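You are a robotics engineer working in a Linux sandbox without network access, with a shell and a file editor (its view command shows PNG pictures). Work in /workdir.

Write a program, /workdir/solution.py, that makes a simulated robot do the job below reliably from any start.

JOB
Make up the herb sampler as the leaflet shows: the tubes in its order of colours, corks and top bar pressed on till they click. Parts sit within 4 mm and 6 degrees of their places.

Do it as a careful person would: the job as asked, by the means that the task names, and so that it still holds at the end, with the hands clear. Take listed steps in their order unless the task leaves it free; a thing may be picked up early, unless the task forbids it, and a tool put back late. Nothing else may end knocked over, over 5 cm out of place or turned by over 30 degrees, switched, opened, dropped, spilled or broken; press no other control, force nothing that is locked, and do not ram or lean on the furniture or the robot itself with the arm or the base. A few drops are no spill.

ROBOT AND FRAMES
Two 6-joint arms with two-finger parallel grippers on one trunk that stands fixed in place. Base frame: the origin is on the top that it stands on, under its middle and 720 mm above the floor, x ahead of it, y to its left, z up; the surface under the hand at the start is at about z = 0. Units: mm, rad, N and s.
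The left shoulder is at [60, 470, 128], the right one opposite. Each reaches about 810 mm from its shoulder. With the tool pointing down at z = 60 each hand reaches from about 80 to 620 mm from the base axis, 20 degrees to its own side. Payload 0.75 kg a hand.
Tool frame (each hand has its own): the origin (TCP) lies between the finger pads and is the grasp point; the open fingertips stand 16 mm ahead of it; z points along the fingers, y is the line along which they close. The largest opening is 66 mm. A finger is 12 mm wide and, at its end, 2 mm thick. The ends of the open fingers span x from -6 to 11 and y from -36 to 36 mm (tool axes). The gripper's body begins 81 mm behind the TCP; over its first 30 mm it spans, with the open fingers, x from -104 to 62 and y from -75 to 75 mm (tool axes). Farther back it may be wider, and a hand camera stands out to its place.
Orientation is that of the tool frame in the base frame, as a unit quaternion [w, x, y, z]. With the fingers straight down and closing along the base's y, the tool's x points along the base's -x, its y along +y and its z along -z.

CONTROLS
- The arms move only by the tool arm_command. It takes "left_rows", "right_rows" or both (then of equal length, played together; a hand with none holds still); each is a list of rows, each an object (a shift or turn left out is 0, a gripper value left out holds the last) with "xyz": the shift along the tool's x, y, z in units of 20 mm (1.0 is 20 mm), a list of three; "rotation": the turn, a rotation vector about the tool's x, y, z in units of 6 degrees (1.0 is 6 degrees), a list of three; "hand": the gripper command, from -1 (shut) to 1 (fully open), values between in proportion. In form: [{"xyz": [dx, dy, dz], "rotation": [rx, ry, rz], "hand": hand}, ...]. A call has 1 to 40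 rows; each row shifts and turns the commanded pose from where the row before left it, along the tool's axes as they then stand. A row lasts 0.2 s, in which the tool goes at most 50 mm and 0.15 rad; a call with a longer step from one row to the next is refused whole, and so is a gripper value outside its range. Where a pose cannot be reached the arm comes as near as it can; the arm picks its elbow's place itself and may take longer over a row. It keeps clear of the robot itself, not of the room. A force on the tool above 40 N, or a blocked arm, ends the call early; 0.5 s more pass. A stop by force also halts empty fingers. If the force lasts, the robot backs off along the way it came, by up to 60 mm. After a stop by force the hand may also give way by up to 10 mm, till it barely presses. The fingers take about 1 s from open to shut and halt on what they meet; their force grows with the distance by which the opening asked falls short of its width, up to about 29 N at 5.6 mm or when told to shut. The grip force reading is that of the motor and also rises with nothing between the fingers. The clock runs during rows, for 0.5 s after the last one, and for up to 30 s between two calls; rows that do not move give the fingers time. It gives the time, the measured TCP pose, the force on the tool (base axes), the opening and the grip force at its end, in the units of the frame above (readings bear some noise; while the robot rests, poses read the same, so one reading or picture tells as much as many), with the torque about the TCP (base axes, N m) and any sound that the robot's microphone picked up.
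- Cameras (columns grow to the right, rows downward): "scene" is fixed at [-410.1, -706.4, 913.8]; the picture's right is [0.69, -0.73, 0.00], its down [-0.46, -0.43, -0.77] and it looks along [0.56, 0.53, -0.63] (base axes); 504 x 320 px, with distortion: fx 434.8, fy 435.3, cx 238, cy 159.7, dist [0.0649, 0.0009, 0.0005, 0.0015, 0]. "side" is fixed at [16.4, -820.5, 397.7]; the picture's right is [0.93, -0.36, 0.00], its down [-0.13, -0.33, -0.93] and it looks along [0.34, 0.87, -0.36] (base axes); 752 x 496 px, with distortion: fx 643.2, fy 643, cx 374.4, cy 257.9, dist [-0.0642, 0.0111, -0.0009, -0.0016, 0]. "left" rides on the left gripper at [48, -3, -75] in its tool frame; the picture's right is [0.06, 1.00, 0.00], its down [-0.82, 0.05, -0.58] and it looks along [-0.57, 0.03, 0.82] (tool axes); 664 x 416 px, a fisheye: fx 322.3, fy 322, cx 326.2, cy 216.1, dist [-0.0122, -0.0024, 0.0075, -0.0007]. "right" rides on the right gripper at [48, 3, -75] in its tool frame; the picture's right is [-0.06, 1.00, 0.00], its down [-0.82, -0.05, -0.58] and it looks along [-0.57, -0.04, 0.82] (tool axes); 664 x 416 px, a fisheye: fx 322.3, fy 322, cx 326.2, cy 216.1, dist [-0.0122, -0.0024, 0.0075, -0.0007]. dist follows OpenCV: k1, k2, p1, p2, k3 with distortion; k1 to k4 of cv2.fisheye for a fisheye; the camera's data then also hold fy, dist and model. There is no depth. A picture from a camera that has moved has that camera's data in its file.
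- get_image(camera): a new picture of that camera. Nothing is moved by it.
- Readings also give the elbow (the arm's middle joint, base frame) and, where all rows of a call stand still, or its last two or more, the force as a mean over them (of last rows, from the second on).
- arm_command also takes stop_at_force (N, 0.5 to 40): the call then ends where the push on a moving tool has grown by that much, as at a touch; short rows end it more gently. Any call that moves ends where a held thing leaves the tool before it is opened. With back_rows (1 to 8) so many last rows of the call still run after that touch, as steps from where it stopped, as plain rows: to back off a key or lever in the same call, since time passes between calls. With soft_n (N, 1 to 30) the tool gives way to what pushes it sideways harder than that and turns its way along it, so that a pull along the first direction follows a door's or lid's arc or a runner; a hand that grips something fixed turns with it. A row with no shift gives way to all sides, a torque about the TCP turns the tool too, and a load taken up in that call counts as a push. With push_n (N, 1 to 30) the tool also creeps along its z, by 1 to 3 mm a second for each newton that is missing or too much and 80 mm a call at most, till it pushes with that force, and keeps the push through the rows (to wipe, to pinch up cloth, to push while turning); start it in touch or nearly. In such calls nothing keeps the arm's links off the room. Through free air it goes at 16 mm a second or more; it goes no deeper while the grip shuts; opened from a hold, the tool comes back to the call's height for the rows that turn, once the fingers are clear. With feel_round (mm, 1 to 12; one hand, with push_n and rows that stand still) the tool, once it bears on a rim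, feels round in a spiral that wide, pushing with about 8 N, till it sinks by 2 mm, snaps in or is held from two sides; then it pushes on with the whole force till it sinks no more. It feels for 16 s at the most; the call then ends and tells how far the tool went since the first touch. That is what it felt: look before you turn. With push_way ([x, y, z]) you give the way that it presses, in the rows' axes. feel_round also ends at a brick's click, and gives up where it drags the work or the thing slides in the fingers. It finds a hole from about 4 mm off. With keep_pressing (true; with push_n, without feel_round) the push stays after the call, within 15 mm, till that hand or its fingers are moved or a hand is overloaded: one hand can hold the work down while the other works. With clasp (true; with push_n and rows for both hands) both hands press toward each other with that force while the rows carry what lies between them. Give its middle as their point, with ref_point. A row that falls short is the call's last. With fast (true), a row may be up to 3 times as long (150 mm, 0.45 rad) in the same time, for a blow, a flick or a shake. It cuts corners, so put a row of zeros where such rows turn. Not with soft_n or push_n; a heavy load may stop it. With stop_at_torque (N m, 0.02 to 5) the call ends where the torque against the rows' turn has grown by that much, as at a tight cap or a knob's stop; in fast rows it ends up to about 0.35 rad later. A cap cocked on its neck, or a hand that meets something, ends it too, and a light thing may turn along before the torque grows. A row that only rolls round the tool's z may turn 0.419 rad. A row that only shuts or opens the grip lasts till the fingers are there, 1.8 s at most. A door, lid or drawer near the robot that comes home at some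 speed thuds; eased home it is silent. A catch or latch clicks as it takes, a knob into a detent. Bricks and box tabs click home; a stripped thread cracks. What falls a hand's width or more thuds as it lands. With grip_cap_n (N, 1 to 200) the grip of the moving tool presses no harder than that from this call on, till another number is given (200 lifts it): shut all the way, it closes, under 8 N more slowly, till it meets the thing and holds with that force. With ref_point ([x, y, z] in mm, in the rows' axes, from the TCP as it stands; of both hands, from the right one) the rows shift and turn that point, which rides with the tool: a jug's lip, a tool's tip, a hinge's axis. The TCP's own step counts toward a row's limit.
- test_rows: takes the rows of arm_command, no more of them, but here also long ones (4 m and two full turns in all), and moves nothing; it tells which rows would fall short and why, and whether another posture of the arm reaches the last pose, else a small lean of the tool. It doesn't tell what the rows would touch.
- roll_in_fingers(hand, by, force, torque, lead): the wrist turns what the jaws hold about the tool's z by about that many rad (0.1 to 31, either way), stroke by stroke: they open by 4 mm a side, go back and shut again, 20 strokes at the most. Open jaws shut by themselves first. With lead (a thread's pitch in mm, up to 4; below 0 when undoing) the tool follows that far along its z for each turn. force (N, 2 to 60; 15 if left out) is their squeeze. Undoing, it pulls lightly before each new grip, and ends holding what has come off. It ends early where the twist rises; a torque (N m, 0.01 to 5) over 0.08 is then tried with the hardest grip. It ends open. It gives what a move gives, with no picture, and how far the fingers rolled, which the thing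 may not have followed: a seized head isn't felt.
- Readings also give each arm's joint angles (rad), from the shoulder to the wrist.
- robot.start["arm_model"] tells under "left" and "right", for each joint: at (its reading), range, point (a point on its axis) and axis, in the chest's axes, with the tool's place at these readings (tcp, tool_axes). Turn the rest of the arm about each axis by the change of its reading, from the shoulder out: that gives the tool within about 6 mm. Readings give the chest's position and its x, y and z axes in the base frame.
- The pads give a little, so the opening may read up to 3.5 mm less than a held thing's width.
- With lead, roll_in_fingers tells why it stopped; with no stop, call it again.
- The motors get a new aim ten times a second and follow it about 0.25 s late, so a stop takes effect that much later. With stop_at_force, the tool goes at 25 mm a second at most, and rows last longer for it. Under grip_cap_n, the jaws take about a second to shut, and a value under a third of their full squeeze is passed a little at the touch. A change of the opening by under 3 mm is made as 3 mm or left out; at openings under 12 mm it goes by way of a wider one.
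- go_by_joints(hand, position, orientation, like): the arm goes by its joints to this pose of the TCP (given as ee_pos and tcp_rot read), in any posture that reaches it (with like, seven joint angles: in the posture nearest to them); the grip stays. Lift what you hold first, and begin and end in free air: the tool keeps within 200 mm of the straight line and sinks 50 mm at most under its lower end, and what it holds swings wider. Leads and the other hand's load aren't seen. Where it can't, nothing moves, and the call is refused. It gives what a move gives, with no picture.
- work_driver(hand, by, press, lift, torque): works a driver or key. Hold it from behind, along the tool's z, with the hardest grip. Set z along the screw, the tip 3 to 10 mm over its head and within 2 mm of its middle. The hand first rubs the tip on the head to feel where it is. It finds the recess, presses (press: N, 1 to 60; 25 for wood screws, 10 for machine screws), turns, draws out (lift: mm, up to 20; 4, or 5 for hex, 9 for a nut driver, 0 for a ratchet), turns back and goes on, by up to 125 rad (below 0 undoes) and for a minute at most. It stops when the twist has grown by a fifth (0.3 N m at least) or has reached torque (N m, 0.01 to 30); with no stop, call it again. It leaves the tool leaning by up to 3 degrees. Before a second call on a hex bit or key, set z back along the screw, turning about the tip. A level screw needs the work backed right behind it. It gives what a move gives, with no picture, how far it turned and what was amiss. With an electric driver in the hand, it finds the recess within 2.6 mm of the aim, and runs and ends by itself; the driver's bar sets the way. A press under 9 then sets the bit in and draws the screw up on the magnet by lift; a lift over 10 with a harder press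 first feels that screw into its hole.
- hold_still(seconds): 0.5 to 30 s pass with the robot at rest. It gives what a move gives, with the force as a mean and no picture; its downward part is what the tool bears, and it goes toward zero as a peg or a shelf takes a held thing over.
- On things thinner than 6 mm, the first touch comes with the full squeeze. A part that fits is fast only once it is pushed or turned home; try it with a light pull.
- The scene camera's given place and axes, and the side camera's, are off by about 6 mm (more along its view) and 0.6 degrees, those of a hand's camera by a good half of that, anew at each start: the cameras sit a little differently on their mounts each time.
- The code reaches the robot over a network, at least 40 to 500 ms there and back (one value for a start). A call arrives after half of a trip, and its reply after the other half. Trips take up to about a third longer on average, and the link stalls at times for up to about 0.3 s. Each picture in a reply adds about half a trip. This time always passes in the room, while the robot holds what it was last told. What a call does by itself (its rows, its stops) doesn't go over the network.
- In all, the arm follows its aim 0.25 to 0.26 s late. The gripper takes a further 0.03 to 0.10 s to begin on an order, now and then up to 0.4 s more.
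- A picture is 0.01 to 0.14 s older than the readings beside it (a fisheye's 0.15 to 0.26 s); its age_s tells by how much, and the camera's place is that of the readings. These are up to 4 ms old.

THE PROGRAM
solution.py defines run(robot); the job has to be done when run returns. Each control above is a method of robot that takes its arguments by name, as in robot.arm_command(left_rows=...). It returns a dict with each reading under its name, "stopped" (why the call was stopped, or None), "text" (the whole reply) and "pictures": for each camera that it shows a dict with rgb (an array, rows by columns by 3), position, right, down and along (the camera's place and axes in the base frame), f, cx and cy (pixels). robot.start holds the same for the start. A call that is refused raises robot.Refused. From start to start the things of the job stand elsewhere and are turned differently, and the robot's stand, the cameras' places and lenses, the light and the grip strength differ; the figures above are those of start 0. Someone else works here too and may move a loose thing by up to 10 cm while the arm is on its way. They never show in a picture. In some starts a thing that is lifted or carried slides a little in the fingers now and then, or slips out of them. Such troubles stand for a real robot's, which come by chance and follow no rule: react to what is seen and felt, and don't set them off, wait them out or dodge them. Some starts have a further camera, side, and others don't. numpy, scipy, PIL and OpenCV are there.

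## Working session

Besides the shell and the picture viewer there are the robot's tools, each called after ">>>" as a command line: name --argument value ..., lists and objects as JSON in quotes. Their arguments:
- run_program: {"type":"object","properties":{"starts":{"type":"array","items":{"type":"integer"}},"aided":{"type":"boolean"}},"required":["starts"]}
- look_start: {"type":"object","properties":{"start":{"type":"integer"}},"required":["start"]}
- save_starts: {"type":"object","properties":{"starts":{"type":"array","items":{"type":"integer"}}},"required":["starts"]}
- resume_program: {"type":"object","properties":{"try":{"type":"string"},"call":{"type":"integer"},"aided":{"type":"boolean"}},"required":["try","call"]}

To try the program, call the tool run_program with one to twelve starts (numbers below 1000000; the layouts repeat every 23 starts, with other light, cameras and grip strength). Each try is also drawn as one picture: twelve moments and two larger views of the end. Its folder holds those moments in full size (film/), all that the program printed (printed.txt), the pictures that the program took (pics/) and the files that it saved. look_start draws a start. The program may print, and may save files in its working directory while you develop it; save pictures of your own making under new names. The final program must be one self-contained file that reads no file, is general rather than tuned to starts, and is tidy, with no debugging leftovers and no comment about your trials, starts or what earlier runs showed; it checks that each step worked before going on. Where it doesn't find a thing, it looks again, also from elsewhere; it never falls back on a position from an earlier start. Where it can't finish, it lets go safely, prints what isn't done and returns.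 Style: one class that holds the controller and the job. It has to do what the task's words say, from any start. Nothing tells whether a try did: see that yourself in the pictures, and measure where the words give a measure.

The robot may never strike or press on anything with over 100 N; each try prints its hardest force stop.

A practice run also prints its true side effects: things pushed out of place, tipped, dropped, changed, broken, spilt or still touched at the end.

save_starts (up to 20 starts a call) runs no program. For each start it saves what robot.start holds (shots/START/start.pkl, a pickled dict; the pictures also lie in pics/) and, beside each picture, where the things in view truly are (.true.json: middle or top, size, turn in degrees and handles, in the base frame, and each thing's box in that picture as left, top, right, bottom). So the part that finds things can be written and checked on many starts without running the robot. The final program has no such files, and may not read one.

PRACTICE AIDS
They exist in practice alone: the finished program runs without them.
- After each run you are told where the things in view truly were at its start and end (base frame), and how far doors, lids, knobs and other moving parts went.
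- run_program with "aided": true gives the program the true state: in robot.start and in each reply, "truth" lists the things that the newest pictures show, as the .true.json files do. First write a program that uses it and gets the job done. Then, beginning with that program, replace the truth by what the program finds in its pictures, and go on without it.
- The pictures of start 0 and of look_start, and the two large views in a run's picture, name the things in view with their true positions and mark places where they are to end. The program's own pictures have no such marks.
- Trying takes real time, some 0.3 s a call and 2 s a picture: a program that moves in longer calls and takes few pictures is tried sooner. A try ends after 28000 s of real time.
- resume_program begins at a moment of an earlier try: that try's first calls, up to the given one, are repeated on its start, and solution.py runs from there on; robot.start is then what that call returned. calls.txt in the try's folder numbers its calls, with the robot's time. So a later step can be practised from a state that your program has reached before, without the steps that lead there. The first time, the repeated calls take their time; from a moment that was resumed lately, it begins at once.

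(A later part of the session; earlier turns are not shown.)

```bash
cd /workdir/dev; cat src/a_head.py src/b_const.py src/c_geom.py src/d_ctrl.py
```

```text
"""Makes up the herb sampler: six tubes in the leaflet's order, six corks, the top bar.

The hand cameras do all the measuring. Outlines of the known parts are fitted to the edges in
their pictures, and every sighting of the stand also calibrates the arm that took it.
Lengths are in mm and angles in rad; a pose is a 4 x 4 matrix in the base frame.
"""
from itertools import chain, product
from types import SimpleNamespace

import cv2
import numpy as np
from scipy import ndimage
from scipy.optimize import linear_sum_assignment
from scipy.spatial.transform import Rotation


# The kit. Each part has its origin in the middle of its underside and its z upward.
STAND_HALF, STAND_FOOT, STAND_TOP = (152.0, 40.0), 2.5, 40.0
HOLES, HOLE_RADIUS, HOLE_FLOOR = 42.0 * (np.arange(6) - 2.5), 12.6, 10.0
POST_X, POST_RADIUS, POST_TOP = 138.0, 7.0, 134.0
PEG_RADIUS, PEG_TOP = 4.0, 146.0
TUBE_LENGTH, TUBE_BORE, HERB_TOP = 110.0, 10.7, 97.0
SLEEVE, SLEEVE_RADIUS = (44.0, 84.0), 12.7
PLUG_LENGTH, PLUG_RADIUS, PLUG_END = 11.0, 10.1, 8.35
CORK_HEIGHT, CORK_RADIUS = 22.8, 13.45
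CORK_SEAT = HOLE_FLOOR + TUBE_LENGTH - PLUG_LENGTH
CORK_TILTS = np.radians([0, 68, 92, 180])
BAR_HALF, BAR_HEIGHT = (152.0, 15.0), 16.0
TRAY_FLOOR, BLOCK_HALF = 6.0, np.array([85.0, 55.0, 13.0])
TABLE = (100, -540), (480, 1140)
# The leaflet leans away along its x. LEAFLET_ROW are the first and last sleeve of its finished picture.
LEAFLET_LENGTH, LEAFLET_WIDTH, LEAFLET_SLOPE = 328.0, 420.0, np.radians(54)
LEAFLET_ROW = np.array([(48.0, 65.0, 66.0), (40.0, -20.0, 55.0)])

# The robot.
JOINTS = [0, 1, 3, 4, 5, 6]
FINE_JOINTS = [1, 3, 4, 5]
STIFFNESS = np.array([43.0, 265.0, 227.0, 10.0, 37.0, 10.4]) * 1000
SURPLUS = 0.01
WRIST_REACH = 596.0
FULL_OPENING = 66.0
PAD, TIP = np.array([3.5, 0.0, 10.5]), np.array([7.0, 0.0, 15.8])
CAMERA, CLEAR_SIGHT = np.array([48.0, 0.0, -75.0]), np.array([-0.24, 0.0, 0.97])
FINGER_EDGES = (((12.6, 10.6, -4.2), (8.4, 2.4, 15.8), 14),
                ((8.4, 0.0, 15.8), (-1.2, 0.0, 15.8), 6),
                ((-1.2, 0.0, 15.8), (-16.0, 4.1, -24.2), 20))
FINGER_BORDER = np.array([(-40, 11, -72), (-16, 4.1, -24.2), (-1.2, 0, 15.8), (8.4, 0, 15.8),
                          (8.4, 2.4, 15.8), (15, 16, -17), (21, 20, -30), (22, 60, -32), (22, 200, -32)])
# Balls (x, y, z, radius) that fill a shut finger, and the rest of the hand.
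FINGER_BALLS = np.array([(1, 1.5, 14, 2.2), (6.5, 1.5, 14, 2.2), (-1, 3.5, 6, 3.5), (8, 3.5, 6, 3.5),
                         (-3, 6.5, -5, 5), (9.5, 6.5, -5, 5), (-6, 10.5, -18, 7), (12.5, 10.5, -18, 7),
                         (-8, 15, -33, 9.5), (17, 15, -33, 9.5), (-9, 17, -50, 10.5), (8, 17, -50, 10.5),
                         (26, 17, -50, 10.5), (-3, 17, -66, 10), (18, 17, -66, 10)])
HAND_BALLS = np.array([(x, y, -88, 15) for x in (-10, 17) for y in np.linspace(-62, 62, 9)]
                      + [(46, 0, -81, 16), (-45, 0, -112, 20), (-86, 6, -109, 20), (-86, -6, -109, 20),
                         (-75, 0, -135, 25), (0, 0, -135, 40), (0, 0, -190, 45)])
POLE = (60.0, 0.0), 42.0
# Grips to choose from; how much wider than a part the fingers open, and how far it is first lifted.
LEANS, ROLLS = np.radians([-48, -42, -34, -22, -10, 0, 10, 18, 26, 34, 42, 50]), np.radians([0, -7, 7, -13, 13])
TAKE, LET_GO, LIFT = 19.0, 13.0, 36.0
STEEPEST = 0.95
PRESSES = (5, 10, 14, 18, 21, 24, 26, 28)
# Where the left hand looks from: x, y, z, facing and lean (degrees). The right hand's are mirrored.
PARKING = (290, 370, 240, 0, 0)
STAND_VIEWS = ((250, 90, 250, 0, 0), (310, 150, 220, -50, 0), (200, 50, 200, -10, 15), (250, 250, 240, -10, 0))
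LEAFLET_VIEWS = ((370, 60, 200, 0, 40), (250, 90, 250, 0, 0), (370, 190, 200, 0, 40),
                 (320, 10, 200, -15, 35), (330, 300, 200, -10, 35))
TABLE_VIEWS = ((310, 330, 250, 0, 0), (250, 350, 230, 0, 15), (380, 210, 220, 0, 0), (300, 440, 230, -40, 10),
               (380, 350, 220, -20, 0), (260, 230, 230, 30, 10), (310, 150, 220, -50, 0), (250, 90, 250, 0, 0),
               (370, 40, 210, -10, 22), (190, 230, 230, -30, 0), (190, 90, 230, -70, 0), (430, 150, 210, -80, 10))
# The same in the stand's frame, for watching the top bar.
BAR_VIEWS = ((150, 65, 235, 0, 22), (180, 70, 235, -12, 24), (210, 75, 240, -25, 25), (200, 110, 230, -20, 32))
# Looks at the stand: at which of its x, with what facing and lean, and from how far.
GAZES = ((40, 0, 3, 260), (0, -15, 25, 280), (60, -50, 5, 250), (90, 25, 15, 240), (110, -25, 30, 260),
         (30, -75, 15, 250), (100, -35, 12, 240), (130, 0, 22, 250), (140, -60, 25, 260), (70, -5, 35, 300))
UP = np.array([0.0, 0.0, 1.0])


class Trouble(Exception):
    """A step did not work."""


class NoWay(Trouble):
    """A hand cannot get to a pose; it has not moved."""


# ---------------------------------------------------------------- poses

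def unit(v):
    return v / (np.linalg.norm(v, axis=-1, keepdims=True) + 1e-12)


def turn(vector):
    return cv2.Rodrigues(np.array(vector, float))[0]


def make_pose(position=(0, 0, 0), rotation=np.eye(3)):
    pose = np.eye(4)
    pose[:3, :3], pose[:3, 3] = rotation, position
    return pose


def level_pose(x, y, z, yaw=0.0):
    return make_pose((x, y, z), turn(yaw * UP))


def inverse(pose):
    return make_pose(-pose[:3, :3].T @ pose[:3, 3], pose[:3, :3].T)


def apply(pose, points):
    return np.asarray(points, float) @ pose[:3, :3].T + pose[:3, 3]


def nudge(pose, step):
    """The pose shifted by step[:3] and turned about its origin by step[3:], in outer axes."""
    return make_pose(pose[:3, 3] + step[:3], turn(step[3:]) @ pose[:3, :3])


def shifted(pose, shift):
    return make_pose(pose[:3, 3] + shift, pose[:3, :3])


def gap(to, start):
    """The step with which nudge takes one pose to another."""
    rotation = Rotation.from_matrix(to[:3, :3] @ start[:3, :3].T).as_rotvec()
    return np.r_[to[:3, 3] - start[:3, 3], rotation]


def heading(vector):
    return float(np.arctan2(vector[1], vector[0]))


def direction(angle):
    return np.array([np.cos(angle), np.sin(angle), 0.0])


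def wrapped(angle):
    return (angle + np.pi) % (2 * np.pi) - np.pi


def tool_axes(facing, lean=0.0, roll=0.0):
    """Fingers down, the camera looking toward `facing`, the fingertips leant that way by `lean`."""
    flip = np.diag([-1.0, 1.0, -1.0])
    return turn(facing * UP) @ turn((roll, 0, 0)) @ turn((0, -lean, 0)) @ flip


def spread(*sigmas):
    return np.diag(np.square(np.array(sigmas, float)))


def lever(origin, point):
    """Turns a step about `origin` into the same step about `point`."""
    return np.block([[np.eye(3), np.cross(np.eye(3), point - origin).T], [np.zeros((3, 3)), np.eye(3)]])


def play(pose, frame, *sigmas):
    """The covariance of a part's step when it has this much play in the axes of `frame`."""
    link = lever(frame[:3, 3], pose[:3, 3]) @ np.kron(np.eye(2), frame[:3, :3])
    return link @ spread(*sigmas) @ link.T


def distance_to(points, solids):
    """From each point to the nearest solid: (pose of its middle, half sizes, rounding of its sides)."""
    nearest = np.full(points.shape[:-1], np.inf)
    for pose, half, rounding in solids:
        over = abs(apply(inverse(pose), points)) - half
        side = (np.linalg.norm(np.maximum(over[..., :2], 0), axis=-1) - rounding
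                + np.minimum(over[..., :2].max(-1), 0))
        outside = np.hypot(np.maximum(side, 0), np.maximum(over[..., 2], 0))
        nearest = np.minimum(nearest, outside + np.minimum(np.maximum(side, over[..., 2]), 0))
    return nearest


# ---------------------------------------------------------------- arm kinematics

def forward(arm, q):
    """The tool's pose at these joint angles, and its Jacobian."""
    rotation, offset, axes, points = np.eye(3), np.zeros(3), [], []
    for axis, point, angle in zip(arm.axes, arm.points, q - arm.at):
        axes.append(rotation @ axis)
        points.append(rotation @ point + offset)
        rotation = rotation @ turn(axis * angle)
        offset = points[-1] - rotation @ point
    pose = make_pose(offset, rotation) @ arm.tool
    return pose, np.c_[np.cross(axes, pose[:3, 3] - points), axes].T


def stretch(arm, pose):
    """How far the wrist is from the shoulder."""
    return np.linalg.norm(apply(pose, arm.wrist) - arm.points[1])


def twist(arm, pose):
    """How far the hand faces to the left of the line from the shoulder."""
    return wrapped(heading(pose[:3, 1]) - np.pi / 2 - heading(pose[:3, 3] - arm.points[1]))


def lean_of(pose):
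    return float(np.arctan2(-pose[2, 0], -pose[2, 2]))


def backed(pose, distance):
    return shifted(pose, -distance * pose[:3, 2])


def lookout(arm, place):
    x, y, z, facing, lean = place
    return make_pose((x, arm.side * y, z), tool_axes(arm.side * np.radians(facing), np.radians(lean)))


def gaze(arm, point, facing, lean, distance):
    """The tool pose whose camera sees a point clear of the fingers; degrees, mirrored for the right hand."""
    axes = tool_axes(arm.side * np.radians(facing), np.radians(lean))
    return make_pose(point - axes @ (CAMERA + distance * CLEAR_SIGHT), axes)


def trace(arm, start, goal, speed, ease=True):
    """The poses of a straight move, `speed` mm apart at the most, that starts and ends gently."""
    swing = wrapped(heading(goal[:3, 3] - arm.points[1]) - heading(start[:3, 3] - arm.points[1]))
    yaw = twist(arm, goal) - twist(arm, start) + swing
    step = gap(make_pose(goal[:3, 3], turn(-yaw * UP) @ goal[:3, :3]), start)
    length = max(np.linalg.norm(step[:3]) / speed, (np.linalg.norm(step[3:]) + abs(yaw)) / min(0.125, speed / 120))
    rows = np.arange(int(length + (3.2 if ease else 1)))
    paces = np.minimum(1, np.minimum((rows + 1) / 2, 0.15 * 2.4 ** np.minimum(rows[::-1], 3))) ** ease
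    return [nudge(nudge(start, part * step), np.r_[0, 0, 0, 0, 0, part * yaw])
            for part in np.cumsum(paces) / paces.sum()]


def follow(arm, poses, q=None, wrist=0.1):
    """Joint angles along a chain of poses with the wrist bent by at least so much, or None."""
    if q is None:
        q = arm.at.copy()
        q[0] += arm.axes[0, 2] * (heading(poses[0][:3, 3] - arm.points[1]) - heading(arm.tool[:3, 3] - arm.points[1]))
        q[5] += arm.axes[5, 2] * (twist(arm, poses[0]) - twist(arm, arm.tool))
    angles = []
    for pose in poses:
        q = solve_joints(arm, pose, q) if stretch(arm, pose) < WRIST_REACH + 4 else None
        if q is None or (q < arm.limits[0] + 0.08).any() or (q > arm.limits[1] - 0.08).any() or q[4] < wrist:
            return None
        angles.append(q)
    return angles


def solve_joints(arm, pose, q):
    """The joint angles next to q that give this pose, or None."""
    q = np.array(q, float)
    for _ in range(40):
        here, jacobian = forward(arm, q)
        step = np.linalg.lstsq(jacobian, gap(pose, here), rcond=None)[0]
        q += step / max(1.0, abs(step).max() / 0.3)
        if abs(step).max() < 2e-3:
            return q
    return None


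def friction_band(arm, pose):
    """Middle and half width of the lead that each joint's aim needs before the joint slides."""
    radius = np.linalg.norm(apply(pose, 0.7 * arm.wrist)[:2] - arm.points[1][:2])
    middle = np.array([0.0, -0.048 * radius, -5.5, 0.0, 1.0, 0.0])
    half = np.array([3.0, 7.0 + 0.019 * radius, 6.5, 2.5, 4.0, 3.0])
    return middle / 1000, half / 1000


# ---------------------------------------------------------------- pictures

def project(lens, points):
    """Pixels of points in a fisheye camera's frame."""
    radius = np.hypot(points[..., 0], points[..., 1]) + 1e-9
    angle = np.arctan2(radius, points[..., 2])
    scale = angle * np.polyval(lens.bend, angle * angle) / radius
    return lens.centre + lens.focal * points[..., :2] * scale[..., None]


def pixels_of(view, points):
    return project(view.lens, apply(inverse(view.pose), points))


def rays_of(view, pixels):
    """Unit directions, in the base frame, in which these pixels look."""
    flat = (np.atleast_2d(pixels) - view.lens.centre) / view.lens.focal
    angle = bent = np.linalg.norm(flat, axis=1)
    for _ in range(6):
        angle = bent / np.polyval(view.lens.bend, angle * angle)
    return np.c_[np.sin(angle)[:, None] * unit(flat), np.cos(angle)] @ view.pose[:3, :3].T


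def on_level(view, pixels, z):
    rays, eye = rays_of(view, pixels), view.pose[:3, 3]
    return eye + rays * ((z - eye[2]) / np.minimum(rays[:, 2], -1e-3))[:, None]


def sample(image, pixels):
    grid = pixels.reshape(len(pixels), -1, 2).astype(np.float32)
    values = cv2.remap(image, grid, None, cv2.INTER_LINEAR)
    return values.reshape(pixels.shape[:-1] + image.shape[2:])


def top_view(view, z, corner, size, cell):
    """Grid points on the level z and the pixels that show them."""
    x, y = np.meshgrid(*(c + np.arange(0, s, cell) for c, s in zip(corner, size)), indexing="ij")
    points = np.dstack([x, y, np.full_like(x, z, dtype=float)])
    return points, pixels_of(view, points)


def behind(points, eye, rods):
    """Which points are hidden from the eye by one of the rods (end, end, radius)."""
    hidden, sight = np.zeros(len(points), bool), points - eye
    for start, end, radius in rods:
        axis, offset = end - start, start - eye
        along = np.full(len(points), 0.5)
        for _ in range(4):
            part = ((offset + along[:, None] * axis) * sight).sum(1) / (sight * sight).sum(1)
            nearest = np.clip(part, 0, 1)[:, None] * sight - offset
            along = np.clip(nearest @ axis / (axis @ axis), 0, 1)
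        hidden |= np.linalg.norm(nearest - along[:, None] * axis, axis=1) < radius
    return hidden


# ---------------------------------------------------------------- outlines
# An outline is an array of rows (point, tangent) in the frame of its part, as seen from `eye`.

def line(start, end, count):
    start, end = np.array(start, float), np.array(end, float)
    steps = (np.arange(count)[:, None] + 0.5) / count
    return np.c_[start + steps * (end - start), np.tile(unit(end - start), (count, 1))]


def ring(centre, radius, count):
    angles = 2 * np.pi * np.arange(count) / count
    cos, sin, zero = np.cos(angles), np.sin(angles), np.zeros(count)
    return np.c_[centre + radius * np.c_[cos, sin, zero], -sin, cos, zero]


def arc(middle, z, radius, span, count):
    """Part of a level ring about the z axis, `span` to either side of the heading `middle`."""
    angles = middle + np.linspace(-span, span, count)
    cos, sin, zero = np.cos(angles), np.sin(angles), np.zeros(count)
    return np.c_[radius * cos, radius * sin, zero + z, -sin, cos, zero]


def flanks(eye, x, low, high, count):
    """The two sides of an upright cone at (x, 0); low and high are each (z, radius)."""
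    to_eye = eye[:2] - (x, 0)
    radius = low[1] + (high[1] - low[1]) * (eye[2] - low[0]) / (high[0] - low[0])
    if np.linalg.norm(to_eye) < 1.15 * abs(radius):
        return np.zeros((0, 6))
    half = np.arccos(radius / np.linalg.norm(to_eye))
    sides = [direction(heading(to_eye) + sign * half) for sign in (1, -1)]
< truncated lines 350-446 >
...s, width)
        edges = pixels + offsets[:, None] * normals
        for _ in range(3):
            points, pixels, _ = in_picture(view, pose, outline)
            misses = ((edges - pixels) * normals).sum(1)
            moved = project(view.lens, points + 0.01 * axes[:, None]) - pixels
            slopes = (moved * normals).sum(2).T / 0.01
            slopes = np.c_[slopes, np.cross(outline[:, :3] @ pose[:3, :3].T, slopes)]
            weights = found / (1 + (misses / max(0.5, width / 4)) ** 2) / noise ** 2
            doubt = np.linalg.inv(slopes.T * weights @ slopes + stiffness)
            pose = nudge(pose, doubt @ (slopes.T * weights @ misses - stiffness @ gap(pose, guess)))
    hits = int((found & (abs(misses) < 0.9)).sum())
    return SimpleNamespace(pose=pose, doubt=doubt, hits=hits, share=hits / len(found))


def merit(found):
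    return found.share * min(found.hits, 40)


def best_placing(evidence, patches, yaws, cell):
    """Where on a top view a pattern of patches (x, y, half sizes, weight) collects most evidence."""
    reach = int(max(np.hypot(abs(x) + a, abs(y) + b) for x, y, a, b, _ in patches) / cell) + 1
    grid = cell * np.mgrid[-reach:reach + 1, -reach:reach + 1]
    best = (-np.inf,)
    for yaw in yaws:
        u, v = np.tensordot(turn(-yaw * UP)[:2, :2], grid, 1)
        pattern = np.zeros(u.shape, np.float32)
        for x, y, a, b, weight in patches:
            pattern[(abs(u - x) <= a) & (abs(v - y) <= b)] = weight
        score = cv2.filter2D(evidence, -1, pattern, borderType=cv2.BORDER_CONSTANT)
        index = np.unravel_index(score.argmax(), score.shape)
        best = max(best, (score[index] / abs(pattern).sum(), index, yaw))
    return best


def peaks(score, size, least, most):
    """Indices of the highest local maxima."""
    found = np.argwhere((score == ndimage.maximum_filter(score, size)) & (score > least))
    return sorted(map(tuple, found), key=lambda index: -score[index])[:most]


def hue_gap(one, other):
    return abs(wrapped(heading(one) - heading(other)))


# ---------------------------------------------------------------- the loose parts
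# width: what the gripper reads on it; grip: the height at which it is held; depth: how far it goes in;
# rise: how high over its seat it is brought; steepest: the hand's greatest lean there; wring: how far it
# may be twisted to ease it in; turns: in how many ways round it fits; shadow, balls: its bulk.

TUBE = SimpleNamespace(
    name="tube", outline=tube_outline, half=np.array([0, 0, TUBE_LENGTH / 2]), rounding=SLEEVE_RADIUS,
    width=24.0, grip=98.0, depth=STAND_TOP - HOLE_FLOOR, rise=52, steepest=0.8, wring=0.1, turns=24,
    shadow=14.5, balls=np.array([(0, 0, z, SLEEVE_RADIUS) for z in range(10, 101, 15)]))
CORK = SimpleNamespace(
    name="cork", outline=cork_outline, half=np.array([0, 0, CORK_HEIGHT / 2]), rounding=CORK_RADIUS,
    width=26.0, grip=17.0, depth=PLUG_LENGTH, rise=30, steepest=0.48, wring=0.13, turns=24,
    shadow=15.0, balls=np.array([(0, 0, 10.0, 11.0), (0, 0, 14.0, 14.0)]))
BAR = SimpleNamespace(
    name="top bar", outline=bar_outline, half=np.array([*BAR_HALF, BAR_HEIGHT / 2]), rounding=0.0,
    width=29.0, grip=10.0, depth=PEG_TOP - POST_TOP, rise=30, steepest=0.5, wring=0.02, turns=2,
    shadow=18.0, balls=np.array([(x, y, 8, 8) for x in range(-144, 145, 12) for y in (-7, 7)]))


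def make_place(kind, name, x, z, colour=None):
    """A place in the stand's frame. It is filled once its part is in it, and done once that is checked."""
    return SimpleNamespace(kind=kind, name=name, seat=level_pose(x, 0, z), colour=colour, filled=False, done=False)


def middle_of(kind, pose):
    return apply(pose, kind.half * UP)


def tilt_of(pose):
    return float(np.arccos(np.clip(pose[2, 2], -1, 1)))


def lowest(kind, pose):
    """The height of the lowest point of a tube or cork."""
    rims = ((0, PLUG_END), (PLUG_LENGTH, CORK_RADIUS)) if kind is CORK else ((0, kind.rounding),)
    return min(apply(pose, z * UP)[2] - radius * np.sin(tilt_of(pose))
               for z, radius in (*rims, (2 * kind.half[2], kind.rounding)))


def resting(kind, spot, level, tilt=0.0, toward=0.0):
    """The pose of a part whose middle is over `spot` and whose top is tilted toward a heading."""
    pose = make_pose(rotation=turn(toward * UP) @ turn((0, tilt, 0)))
    return shifted(pose, np.r_[spot[:2] - middle_of(kind, pose)[:2], level - lowest(kind, pose)])


def solid_of(kind, pose):
    return pose @ make_pose(kind.half * UP), kind.half, kind.rounding


def spins(pose, count=24):
    """A pose and the same turned about its own z, in equal steps."""
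    return [pose @ level_pose(0, 0, 0, 2 * np.pi * k / count) for k in range(count)]


def hand_balls(opening):
    finger = FINGER_BALLS + (0, opening / 2, 0, 0)
    return np.vstack([finger, finger * (1, -1, 1, 1), HAND_BALLS])


def room(poses, balls, solids):
    """For each tool pose, the least distance from the balls to the solids and, but for fingers, the table."""
    poses, fingers = np.array(poses), 2 * len(FINGER_BALLS)
    points = balls[:, :3] @ poses[..., :3, :3].swapaxes(-1, -2) + poses[..., None, :3, 3]
    distances = distance_to(points, solids)
    distances[..., fingers:] = np.minimum(distances[..., fingers:], points[..., fingers:, 2] - TRAY_FLOOR)
    return (distances - balls[:, 3]).min(-1)
class HerbSampler:
    """The controller of both arms, what they have seen, and the job."""

    def __init__(self, robot):
        self.robot = robot
        self.reading = robot.start
        self.left, self.right = self.make_arm("left", 1, 0), self.make_arm("right", -1, 12)
        # Per arm six joint offsets and six of the camera's mount; then the stand's x, y and yaw.
        self.state = np.zeros(27)
        self.state[[2, 14, 26]] = 0.014, 0.014, np.pi / 2
        per_arm = [0.012, 0.008, 0.01, 0.025, 0.025, 0.05, 3, 3, 5, 0.005, 0.005, 0.005]
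        self.doubt = spread(*per_arm, *per_arm, 100, 100, 1)
        self.random = np.random.default_rng(0)
        self.parts, self.places, self.fixtures, self.plate, self.lost = [], [], {}, 0, None
        self.clicked, self.stand_lost, self.stand_sure, self.recent, self.setbacks = False, True, False, None, 0

    # ------------------------------------------------------------ moving

    def make_arm(self, name, side, first):
        start = self.robot.start
        model, chest = start["arm_model"][name], np.array(start["chest position"], float)
        axes = Rotation.from_matrix(np.transpose(model["tool_axes"])).as_matrix()
        arm = SimpleNamespace(
            name=name, side=side, offsets=slice(first, first + 6),
            mounting=slice(first + 6, first + 12), at=np.array(model["at"])[JOINTS],
            limits=np.array(model["range"])[JOINTS].T, axes=unit(np.array(model["axis"])[JOINTS]),
            points=np.array(model["point"])[JOINTS] + chest,
            tool=make_pose(chest + model["tcp"], axes), aim=None, trim=np.zeros((2, 6)),
            mount=None, grey=None, load=None)
        arm.wrist = apply(inverse(arm.tool), arm.points[4])
        return arm

    def call(self, control, **arguments):
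        """Uses one of the robot's controls, listens for a click and minds what the hands hold."""
        try:
            self.reading = control(**arguments)
        except self.robot.Refused as refusal:
            raise Trouble(f"the robot refuses: {refusal}") from refusal
        self.clicked |= "snap" in self.reading["text"]
        for arm in (self.left, self.right):
            if arm.load and self.opening(arm) < arm.load.width - 7:
                name, arm.load, self.lost = arm.load.kind.name, None, self.pose(arm)[:3, 3]
                raise Trouble(f"the {name} has slipped out of the fingers")
        if self.reading.get("stopped"):
            raise Trouble(self.reading["stopped"])

    def read_pose(self, arm):
        w, *xyz = self.reading[arm.name + "_tcp_rot"]
        return make_pose(self.reading[arm.name + "_ee_pos"], Rotation.from_quat([*xyz, w]).as_matrix())

    def opening(self, arm):
        return self.reading[arm.name + "_opening"]

    def joints(self, arm):
        """The true joint angles: those of the read pose plus the calibrated offsets."""
        coarse = np.array(self.reading[arm.name + "_joint angles"])[JOINTS]
        fine = solve_joints(arm, self.read_pose(arm), coarse)
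        return (coarse if fine is None else fine) + self.state[arm.offsets]

    def pose(self, arm):
        return forward(arm, self.joints(arm))[0]

    def anchor(self, arm):
        """Makes the arm's aim known again, by ordering it to where it is."""
        here = self.read_pose(arm)
        middle, _ = friction_band(arm, here)
        aim = forward(arm, self.joints(arm) - self.state[arm.offsets] + middle)[0]
        *xyz, w = Rotation.from_matrix(aim[:3, :3]).as_quat()
        arm.aim = aim
        self.call(self.robot.go_by_joints, hand=arm.name, position=aim[:3, 3].tolist(),
                  orientation=[float(v) for v in (w, *xyz)], like=self.reading[arm.name + "_joint angles"])

    def send(self, arm, aims, opening=None):
        """Plays a chain of aims as rows."""
        rows = []
        for aim in aims:
            step = gap(aim, arm.aim)
            parts = int(max(np.linalg.norm(step[:3]) / 49, np.linalg.norm(step[3:]) / 0.149)) + 1
            for _ in range(parts):
                local = step.reshape(2, 3) @ arm.aim[:3, :3] / parts
                rows.append({"xyz": (local[0] / 20).tolist(),
                             "rotation": (np.degrees(local[1]) / 6).tolist()})
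                arm.aim = nudge(arm.aim, step / parts)
        if opening is not None:
            rows[0]["hand"] = 2 * opening / FULL_OPENING - 1
        for first in range(0, len(rows), 40):
            self.call(self.robot.arm_command, **{arm.name + "_rows": rows[first:first + 40]})

    def move(self, arm, *goals, speed=32.0, opening=None, free=True):
        """Goes through the goals in straight lines, each joint's aim led across its friction band."""
        first = self.joints(arm)
        poses = [pose for leg in zip((self.pose(arm), *goals), goals) for pose in trace(arm, *leg, speed)]
        angles = follow(arm, poses, first)
        if angles is None:
            raise NoWay(f"the {arm.name} arm does not reach {goals[-1][:3, 3].round()}")
        aims, way, turning_point = [], np.zeros(6), first
        for pose, q in zip(poses, angles):
            way = np.where(abs(q - turning_point) > 6e-4, np.sign(q - turning_point), way)
            turning_point = np.where(way * (q - turning_point) > 0, q, turning_point)
            middle, half = friction_band(arm, pose)
            lead = way * half + np.where(way > 0, arm.trim[1], np.where(way < 0, arm.trim[0], 0))
            aims.append(forward(arm, q - self.state[arm.offsets] + middle + lead)[0])
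        rest = forward(arm, q - self.state[arm.offsets] + middle + arm.trim.mean(0))[0]
        self.send(arm, aims + [aims[-1], rest], opening)
        if free:
            miss = np.clip(q - self.joints(arm), -0.006, 0.006)
            arm.trim = np.clip(arm.trim + 0.3 * miss * [way < 0, way > 0], -0.012, 0.012)

    def aimed(self, arm):
        """The joint angles to which the motors are pulling."""
        return solve_joints(arm, arm.aim, self.joints(arm)) + self.state[arm.offsets]

    def lead(self, arm, *angles):
        """Aims the motors at each set of joint angles in turn, and waits for the last."""
        aims = [forward(arm, q - self.state[arm.offsets])[0] for q in angles]
        self.send(arm, aims + aims[-1:])

    def miss(self, arm, point, goal):
        """What a point of the tool lacks of where the goal pose has it, in x, y, z, and the tool in yaw."""
        here = self.pose(arm)
        return np.r_[apply(goal, point) - apply(here, point), gap(goal, here)[5]]

    def fine_step(self, arm, point, change):
        """The turns of the shoulder and the light wrist joints that make this change of x, y, z and yaw."""
        here, jacobian = forward(arm, self.joints(arm))
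        link, step = lever(here[:3, 3], apply(here, point)) @ jacobian, np.zeros(6)
        step[FINE_JOINTS] = np.linalg.solve(link[[0, 1, 2, 5]][:, FINE_JOINTS], change)
        return step

    def ease(self, arm, point, goal):
        """Takes a point of the tool a short way. Friction holds the waist and elbow, so it does not wander."""
        miss, (middle, half) = self.miss(arm, point, goal), friction_band(arm, goal)
        miss[2] *= abs(miss[2]) > 1.0
        rest, down = self.joints(arm) + middle + arm.trim.mean(0), -np.sign(miss[2])
        aim = np.clip(self.aimed(arm), rest - half - SURPLUS, rest + half + SURPLUS)
        aim[1] += down * max(0, half[1] - down * (aim - rest)[1])
        rows = int(np.linalg.norm(miss) / 2) + 2
        self.lead(arm, *np.linspace(aim, aim + self.fine_step(arm, point, miss), rows)[1:])

    def settle(self, arm, point, goal, within):
        for _ in range(6):
            miss = self.miss(arm, point, goal)
            if np.hypot(*miss[:2]) < within and abs(miss[2]) < 2 and abs(miss[3]) < within / 100:
                return
            self.ease(arm, point, goal)

    def wring(self, arm, point, angle):
        """Twists the tool to and fro about the upright through a point of it, and keeps pushing as it did."""
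        aim, step = self.aimed(arm), self.fine_step(arm, point, (0, 0, 0, angle))
        self.lead(arm, *(aim + part * step for part in (1, 0, -1, 0) * 2))

    def set_opening(self, arm, opening):
        self.send(arm, [arm.aim], opening)

    def lower(self, arm, most):
        """Sinks until something bears the hand up, by `most` at the most."""
        goal = self.pose(arm)
        for _ in range(int(most / 6)):
            goal = shifted(goal, -6 * UP)
            self.move(arm, goal, speed=4, free=False)
            if self.pose(arm)[2, 3] - goal[2, 3] > 4.5:
                return

    def press(self, arm, point, floor):
        """Bears straight down with a point of the tool, harder and harder, until it clicks or passes `floor`.

        Each soft joint is led as far as the force bends it, and the shoulder across its friction too.
        """
        here, jacobian = forward(arm, self.joints(arm))
        give = -(lever(here[:3, 3], apply(here, point)) @ jacobian)[2] / STIFFNESS
        middle, half = friction_band(arm, here)
        free, drift = self.aimed(arm), np.zeros(4)
        for force in PRESSES:
            free += self.fine_step(arm, point, drift * (1, 1, 0, 0))
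            free[1] = (self.joints(arm) + middle + half + arm.trim[1])[1]
            self.lead(arm, *np.linspace(self.aimed(arm), free + force * give, 4)[1:])
            drift = self.miss(arm, point, here)
            if self.clicked or np.hypot(*drift[:2]) > 6 or apply(self.pose(arm), point)[2] < floor:
                break
        free[1] -= 2 * half[1]
        self.lead(arm, *np.linspace(free + force * give, free, 4))
```

```bash
cd /workdir/dev; sed -n 255,365p src/c_geom.py; cat src/e_see.py
```

```text
def flanks(eye, x, low, high, count):
    """The two sides of an upright cone at (x, 0); low and high are each (z, radius)."""
    to_eye = eye[:2] - (x, 0)
    radius = low[1] + (high[1] - low[1]) * (eye[2] - low[0]) / (high[0] - low[0])
    if np.linalg.norm(to_eye) < 1.15 * abs(radius):
        return np.zeros((0, 6))
    half = np.arccos(radius / np.linalg.norm(to_eye))
    sides = [direction(heading(to_eye) + sign * half) for sign in (1, -1)]
    return np.vstack([line((x, 0, low[0]) + low[1] * side, (x, 0, high[0]) + high[1] * side, count)
                      for side in sides])


def box_outline(eye, half, bottom, top, spacing):
    corners = np.array([(1, -1), (1, 1), (-1, 1), (-1, -1), (1, -1)]) * half
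    edges = []
    for start, end in zip(corners, corners[1:]):
        count = max(4, int(np.linalg.norm(end - start) / spacing))
        edges.append(line((*start, top), (*end, top), count))
        middle = (start + end) / 2
        if unit(middle) @ unit(eye - (*middle, top))[:2] > 0.3:
            edges.append(line((*start, bottom), (*end, bottom), count // 2))
    return np.vstack(edges)


def stand_outline(eye):
    parts = [box_outline(eye, STAND_HALF, STAND_FOOT, STAND_TOP, 7)]
    parts += [ring((x, 0, STAND_TOP), HOLE_RADIUS, 20) for x in HOLES]
    for x in (-POST_X, POST_X):
        parts.append(flanks(eye, x, (STAND_TOP + 6, POST_RADIUS), (POST_TOP - 4, POST_RADIUS), 12))
        parts.append(flanks(eye, x, (POST_TOP + 4, PEG_RADIUS), (PEG_TOP - 2, PEG_RADIUS), 3))
    return np.vstack(parts)


def tube_outline(eye):
    near, (low, high) = heading(eye), SLEEVE
    return np.vstack([flanks(eye, 0, (low + 2, SLEEVE_RADIUS), (high - 2, SLEEVE_RADIUS), 14),
                      arc(near, low, SLEEVE_RADIUS, 1.2, 16), arc(near, high, SLEEVE_RADIUS, 1.2, 16),
                      arc(near, TUBE_LENGTH, TUBE_BORE, 0.9, 12)])


def cork_outline(eye):
    outline = np.vstack([
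        ring((0, 0, 0), PLUG_END, 24), flanks(eye, 0, (2.5, PLUG_RADIUS), (10, PLUG_RADIUS), 5),
        ring((0, 0, PLUG_LENGTH), CORK_RADIUS, 36), ring((0, 0, CORK_HEIGHT), CORK_RADIUS, 36),
        flanks(eye, 0, (PLUG_LENGTH + 1, CORK_RADIUS), (CORK_HEIGHT - 1, CORK_RADIUS), 5)])
    sight = outline[:, None, :3] + unit(eye - outline[:, :3])[:, None] * np.arange(1, 26)[:, None]
    radius = np.interp(sight[..., 2], [0, 2, PLUG_LENGTH, PLUG_LENGTH + 0.01, CORK_HEIGHT],
                       [PLUG_END, PLUG_RADIUS, PLUG_RADIUS, CORK_RADIUS, CORK_RADIUS], 0, 0)
    return outline[(np.hypot(sight[..., 0], sight[..., 1]) > radius - 0.3).all(1)]


def bar_outline(eye):
    ends = [line((x, -13, BAR_HEIGHT), (x, 13, BAR_HEIGHT), 6) for x in (-BAR_HALF[0], BAR_HALF[0])]
    holes = [ring((x, 0, BAR_HEIGHT), PEG_RADIUS, 12) for x in (-POST_X, POST_X)]
    return np.vstack([box_outline(eye, BAR_HALF, 0.5, BAR_HEIGHT, 6), *ends, *holes])


def finger_outline(opening):
    edges = []
    for side in (1, -1):
        for *ends, count in FINGER_EDGES:
            start, end = ((np.array(ends) + (0, opening / 2, 0)) * (1, side, 1))[::side]
            edges.append(line(start + 0.1 * (end - start), end - 0.1 * (end - start), count))
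    return np.vstack(edges)


def in_picture(view, pose, outline):
    """The outline's points in the camera's frame, their pixels and the normals there."""
    to_camera = inverse(view.pose) @ pose
    points = apply(to_camera, outline[:, :3])
    pixels = project(view.lens, points)
    along = unit(project(view.lens, points + 0.1 * outline[:, 3:] @ to_camera[:3, :3].T) - pixels)
    return points, pixels, along[:, ::-1] * (1, -1)


def find_edges(view, pixels, normals, width):
    """Along each normal, the offset of the most likely edge and whether there is one."""
    offsets = np.arange(-width - 1, width + 1.01, 0.5)
    spots = pixels[:, None] + offsets[:, None] * normals[:, None]
    along = (normals[:, ::-1] * (1, -1))[:, None]
    profile = sum(sample(view.smooth, spots + k * along) for k in (-1, 0, 1)) / 3
    slope = np.linalg.norm(profile[:, 2:] - profile[:, :-2], axis=2)
    before, at, after = slope[:, :-2], slope[:, 1:-1], slope[:, 2:]
    offsets = offsets[2:-2]
    ridges = (at >= before) & (at >= after) & (at > view.grain)
    score = np.sqrt(at) * ridges * np.exp(-0.5 * (offsets / (0.9 * width)) ** 2)
    best = np.arange(len(pixels)), score.argmax(1)
    curve = np.minimum(before[best] - 2 * at[best] + after[best], -1e-9)
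    return offsets[best[1]] + 0.25 * (before[best] - after[best]) / curve, score[best] > 0


def fit(view, shape, guess, prior, widths, rods=(), start=None, noise=1.0):
    """Fits a part's outline to a picture. The prior is the covariance of the step from `guess`."""
    pose, stiffness = guess if start is None else start, np.linalg.inv(prior)
    eye, axes = view.pose[:3, 3], view.pose[:3, :3]
    result = SimpleNamespace(pose=guess, doubt=prior, hits=0, share=0.0)
    for width in widths:
        outline = shape(apply(inverse(pose), eye))
        _, pixels, normals = in_picture(view, pose, outline)
        seen = sample(view.clear, pixels) > 0.9
        seen &= ~behind(apply(pose, outline[:, :3]), eye, rods)
        if seen.sum() < 8:
            return result
        outline, pixels, normals = outline[seen], pixels[seen], normals[seen]
        offsets, found = find_edges(view, pixels, normals, width)
        edges = pixels + offsets[:, None] * normals
        for _ in range(3):
            points, pixels, _ = in_picture(view, pose, outline)
            misses = ((edges - pixels) * normals).sum(1)
            moved = project(view.lens, points + 0.01 * axes[:, None]) - pixels
    # ------------------------------------------------------------ seeing

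    def mount(self, arm):
        step = self.state[arm.mounting].reshape(2, 3) @ arm.mount[:3, :3].T
        return nudge(arm.mount, step.ravel())

    def look(self, arm):
        """A picture from the arm's camera, taken at rest."""
        self.call(self.robot.hold_still, seconds=0.5)
        picture = self.robot.get_image(camera=arm.name)["pictures"][arm.name]
        if arm.mount is None:
            axes = Rotation.from_matrix(np.c_[picture["right"], picture["down"], picture["along"]])
            arm.mount = inverse(self.read_pose(arm)) @ make_pose(picture["position"], axes.as_matrix())
        return self.make_view(arm, picture)

    def make_view(self, arm, picture):
        lens = SimpleNamespace(centre=np.array([picture["cx"], picture["cy"]]),
                               focal=np.array([picture["f"], picture["fy"]]),
                               bend=np.r_[picture["dist"][3::-1], 1.0])
        rgb = np.asarray(picture["rgb"], np.float32)
        view = SimpleNamespace(arm=arm, lens=lens, q=self.joints(arm) - self.state[arm.offsets],
                               opening=self.opening(arm), rgb=rgb)
        view.smooth = cv2.GaussianBlur(np.sqrt(rgb / 255), (0, 0), 0.7)
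        view.grain = max(0.008, 3.0 * float(np.median(abs(np.diff(view.smooth, axis=1)))))
        self.place(view)
        self.mask_fingers(view)
        self.balance(view)
        return view

    def balance(self, view):
        """Adds hue, saturation and lightness, measured against the grey of the table."""
        arm, soft = view.arm, cv2.GaussianBlur(view.rgb, (0, 0), 1.0) + 6
        spots = np.log(soft[::3, ::3][view.clear[::3, ::3] > 0])
        spots = spots[spots.sum(1) > np.percentile(spots.sum(1), 30)]
        casts, grey = spots - spots.mean(1, keepdims=True), np.full(3, 5.0) if arm.grey is None else arm.grey
        for radius in (0.25, 0.16, 0.08, 0.05) if arm.grey is None else (0.07, 0.05):
            near = spots[np.linalg.norm(casts - (grey - grey.mean()), axis=1) < radius]
            grey = np.median(near, axis=0) if len(near) > 200 else grey
        arm.grey = grey if arm.grey is None else arm.grey
        red, green, blue = (soft / np.exp(grey)).astype(np.float32).transpose(2, 0, 1)
        view.light = np.maximum(np.maximum(red, green), blue)
        view.colour = np.dstack([red - (green + blue) / 2, 0.866 * (green - blue)]) / view.light[..., None]
        view.hue = np.degrees(np.arctan2(view.colour[..., 1], view.colour[..., 0]))
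        view.saturation, view.glare = np.linalg.norm(view.colour, axis=2), soft[..., 0] > 250

    def place(self, view):
        """Sets where the picture was taken from, by the present calibration."""
        view.tool, view.jacobian = forward(view.arm, view.q + self.state[view.arm.offsets])
        view.pose = view.tool @ self.mount(view.arm)

    def mask_fingers(self, view):
        height, width = view.rgb.shape[:2]
        rows, columns = np.mgrid[:height, :width]
        clear = np.hypot(columns - view.lens.centre[0], rows - view.lens.centre[1]) < 1.02 * view.lens.focal[0]
        clear = clear.astype(np.float32)
        for side in (1, -1):
            corners = (FINGER_BORDER + (0, view.opening / 2, 0)) * (1, side, 1)
            points = np.vstack([line(a, b, 8)[:, :3] for a, b in zip(corners, corners[1:])])
            pixels = pixels_of(view, apply(view.tool, points))
            pixels = np.vstack([pixels, (pixels[-1, 0], 2 * height), (pixels[0, 0], 2 * height)])
            cv2.fillPoly(clear, [pixels.round().astype(np.int32)], 0)
        clear[[0, -1]] = clear[:, [0, -1]] = 0
        view.clear = cv2.erode(clear, np.ones((7, 7), np.uint8))

    def learn(self, view, guess, found, link, extra):
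        """Updates the calibration from a fit whose step from `guess` is link @ state + noise."""
        prior = link @ self.doubt @ link.T + extra
        gain = self.doubt @ link.T @ np.linalg.inv(prior)
        self.state = self.state + gain @ gap(found.pose, guess)
        self.place(view)
        return self.doubt - gain @ (prior - found.doubt) @ gain.T

    def link(self, view, guess, rides=False):
        """How a thing at `guess` would seem to move for an error in each calibrated value."""
        link = np.zeros((6, len(self.state)))
        link[:, view.arm.mounting] = -lever(view.pose[:3, 3], guess[:3, 3]) @ np.kron(np.eye(2), view.pose[:3, :3])
        if not rides:
            link[:, view.arm.offsets] = -lever(view.tool[:3, 3], guess[:3, 3]) @ view.jacobian
        return link

    def calibrate_mount(self, views):
        """Finds how the camera sits on the hand, from the fingers, which stand out in a blend of pictures."""
        view = SimpleNamespace(**vars(views[-1]))
        view.smooth, view.clear = np.mean([each.smooth for each in views], axis=0), np.ones_like(view.clear)
        self.place(view)
        outline = finger_outline(view.opening)
        points, _, normals = in_picture(view, view.tool, outline)
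        shifts = np.mgrid[-9:10, -9:10, -16:17:1.5].reshape(3, -1).T
        pixels, grey = project(view.lens, points - shifts[:, None]), view.smooth.sum(2)
        contrast = sample(grey, pixels - 3 * normals) - sample(grey, pixels + 3 * normals)
        shift = shifts[np.clip(contrast, -0.4, 0.4).sum(1).argmax()]
        link, extra = self.link(view, view.tool, rides=True), spread(0.3, 0.1, 0.3, 0.002, 0.002, 0.002)
        found = fit(view, lambda eye: outline, view.tool, link @ self.doubt @ link.T + extra,
                    (4, 3, 2), start=shifted(view.tool, -view.pose[:3, :3] @ shift), noise=0.5)
        if found.share > 0.8:
            self.doubt = self.learn(view, view.tool, found, link, extra)
            for each in views:
                self.place(each)
                self.mask_fingers(each)
        return found.share > 0.8

    def stand(self):
        """The stand's pose; its x points to the robot's left."""
        return level_pose(*self.state[24:26], 0, self.state[26])

    def rods(self):
        """What may hide parts of the stand: the things in it, and those in the hands."""
        things = [(arm.load.kind, self.pose(arm) @ arm.load.held) for arm in (self.left, self.right) if arm.load]
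        return [(*apply(pose, kind.balls[[0, -1], :3] * (1, 0, 1)), kind.shadow) for kind, pose in things + self.fitted()]

    def fitted(self):
        """Kind and pose of each part that has been put in its place."""
        return [(place.kind, self.stand() @ place.seat) for place in self.places if place.filled]

    def track_stand(self, view, tries=3, near=None):
        """Fits the stand near where it is believed to be and learns from it; the fit, or None."""
        extra = spread(0.5, 0.5, 0.7, 0.0025, 0.0025, 0.002)
        self.doubt[24:, 24:] += spread(0.3, 0.3, 0.001)
        before, start, rods = self.state.copy(), near, self.rods()
        self.place(view)
        for final in (False, True):
            guess = self.stand()
            link = self.link(view, guess)
            link[[0, 1, 5], 24:] = np.eye(3)
            prior = link @ self.doubt @ link.T + extra
            found = fit(view, stand_outline, guess, prior, (4, 3, 2), rods, start, noise=1.5)
            for attempt in range(0 if final else tries):
                if found.share > 0.8:
                    break
                step = (attempt > 0) * self.random.normal(size=6) * (6, 6, 5, 0.03, 0.03, 0.02)
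                other = fit(view, stand_outline, guess, prior, (14, 10, 7, 4, 3, 2), rods,
                            nudge(guess if near is None else near, step), noise=1.5)
                found = other if other.hits > found.hits else found
            expected = np.linalg.norm(gap(found.pose, guess) * [1, 1, 1, 150, 150, 150]) < 4
            if found.share < 0.62 or found.hits < (15 if expected and not final else 40):
                self.state = before
                self.place(view)
                return None
            seen = inverse(view.pose) @ found.pose
            doubt = self.learn(view, guess, found, link, extra)
            start = view.pose @ seen
            if final or expected:
                self.doubt = doubt
                return found

    def teak(self, view):
        """+1 where the picture shows the colour of teak, -1 where it does not, 0 where hidden."""
        teak = (view.hue > 13) & (view.hue < 33 + 12 * view.glare) & (view.saturation > 0.28) & (view.light > 0.4)
        return (2 * teak.astype(np.float32) - 1) * view.clear

    def find_stand(self, view):
        """Searches the whole picture for the stand; the fit, or None."""
        self.place(view)
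        points, pixels = top_view(view, STAND_TOP, *TABLE, 4)
        (length, width), rim = STAND_HALF, 14
        patches = [(0, 0, length + rim, width + rim, -0.7), (0, 0, length, width, 1), (0, 0, 120, 10, 0)]
        score, index, yaw = best_placing(sample(self.teak(view), pixels), patches,
                                         np.radians(np.arange(0, 180, 3)), 4)
        if score < 0.25:
            return None
        before = self.state.copy(), self.doubt.copy()
        yaw = self.state[26] + wrapped(2 * (yaw - self.state[26])) / 2
        if np.linalg.norm((np.r_[points[index][:2], yaw] - self.state[24:]) * (1, 1, 150)) > 45:
            self.state[24:] = *points[index][:2], yaw
            self.doubt[24:], self.doubt[:, 24:] = 0, 0
            self.doubt[24:, 24:] = spread(40, 40, 0.2)
        found = self.track_stand(view, 25, level_pose(*points[index][:2], 0, yaw))
        if found is None:
            self.state, self.doubt = before
            self.place(view)
        return found
```

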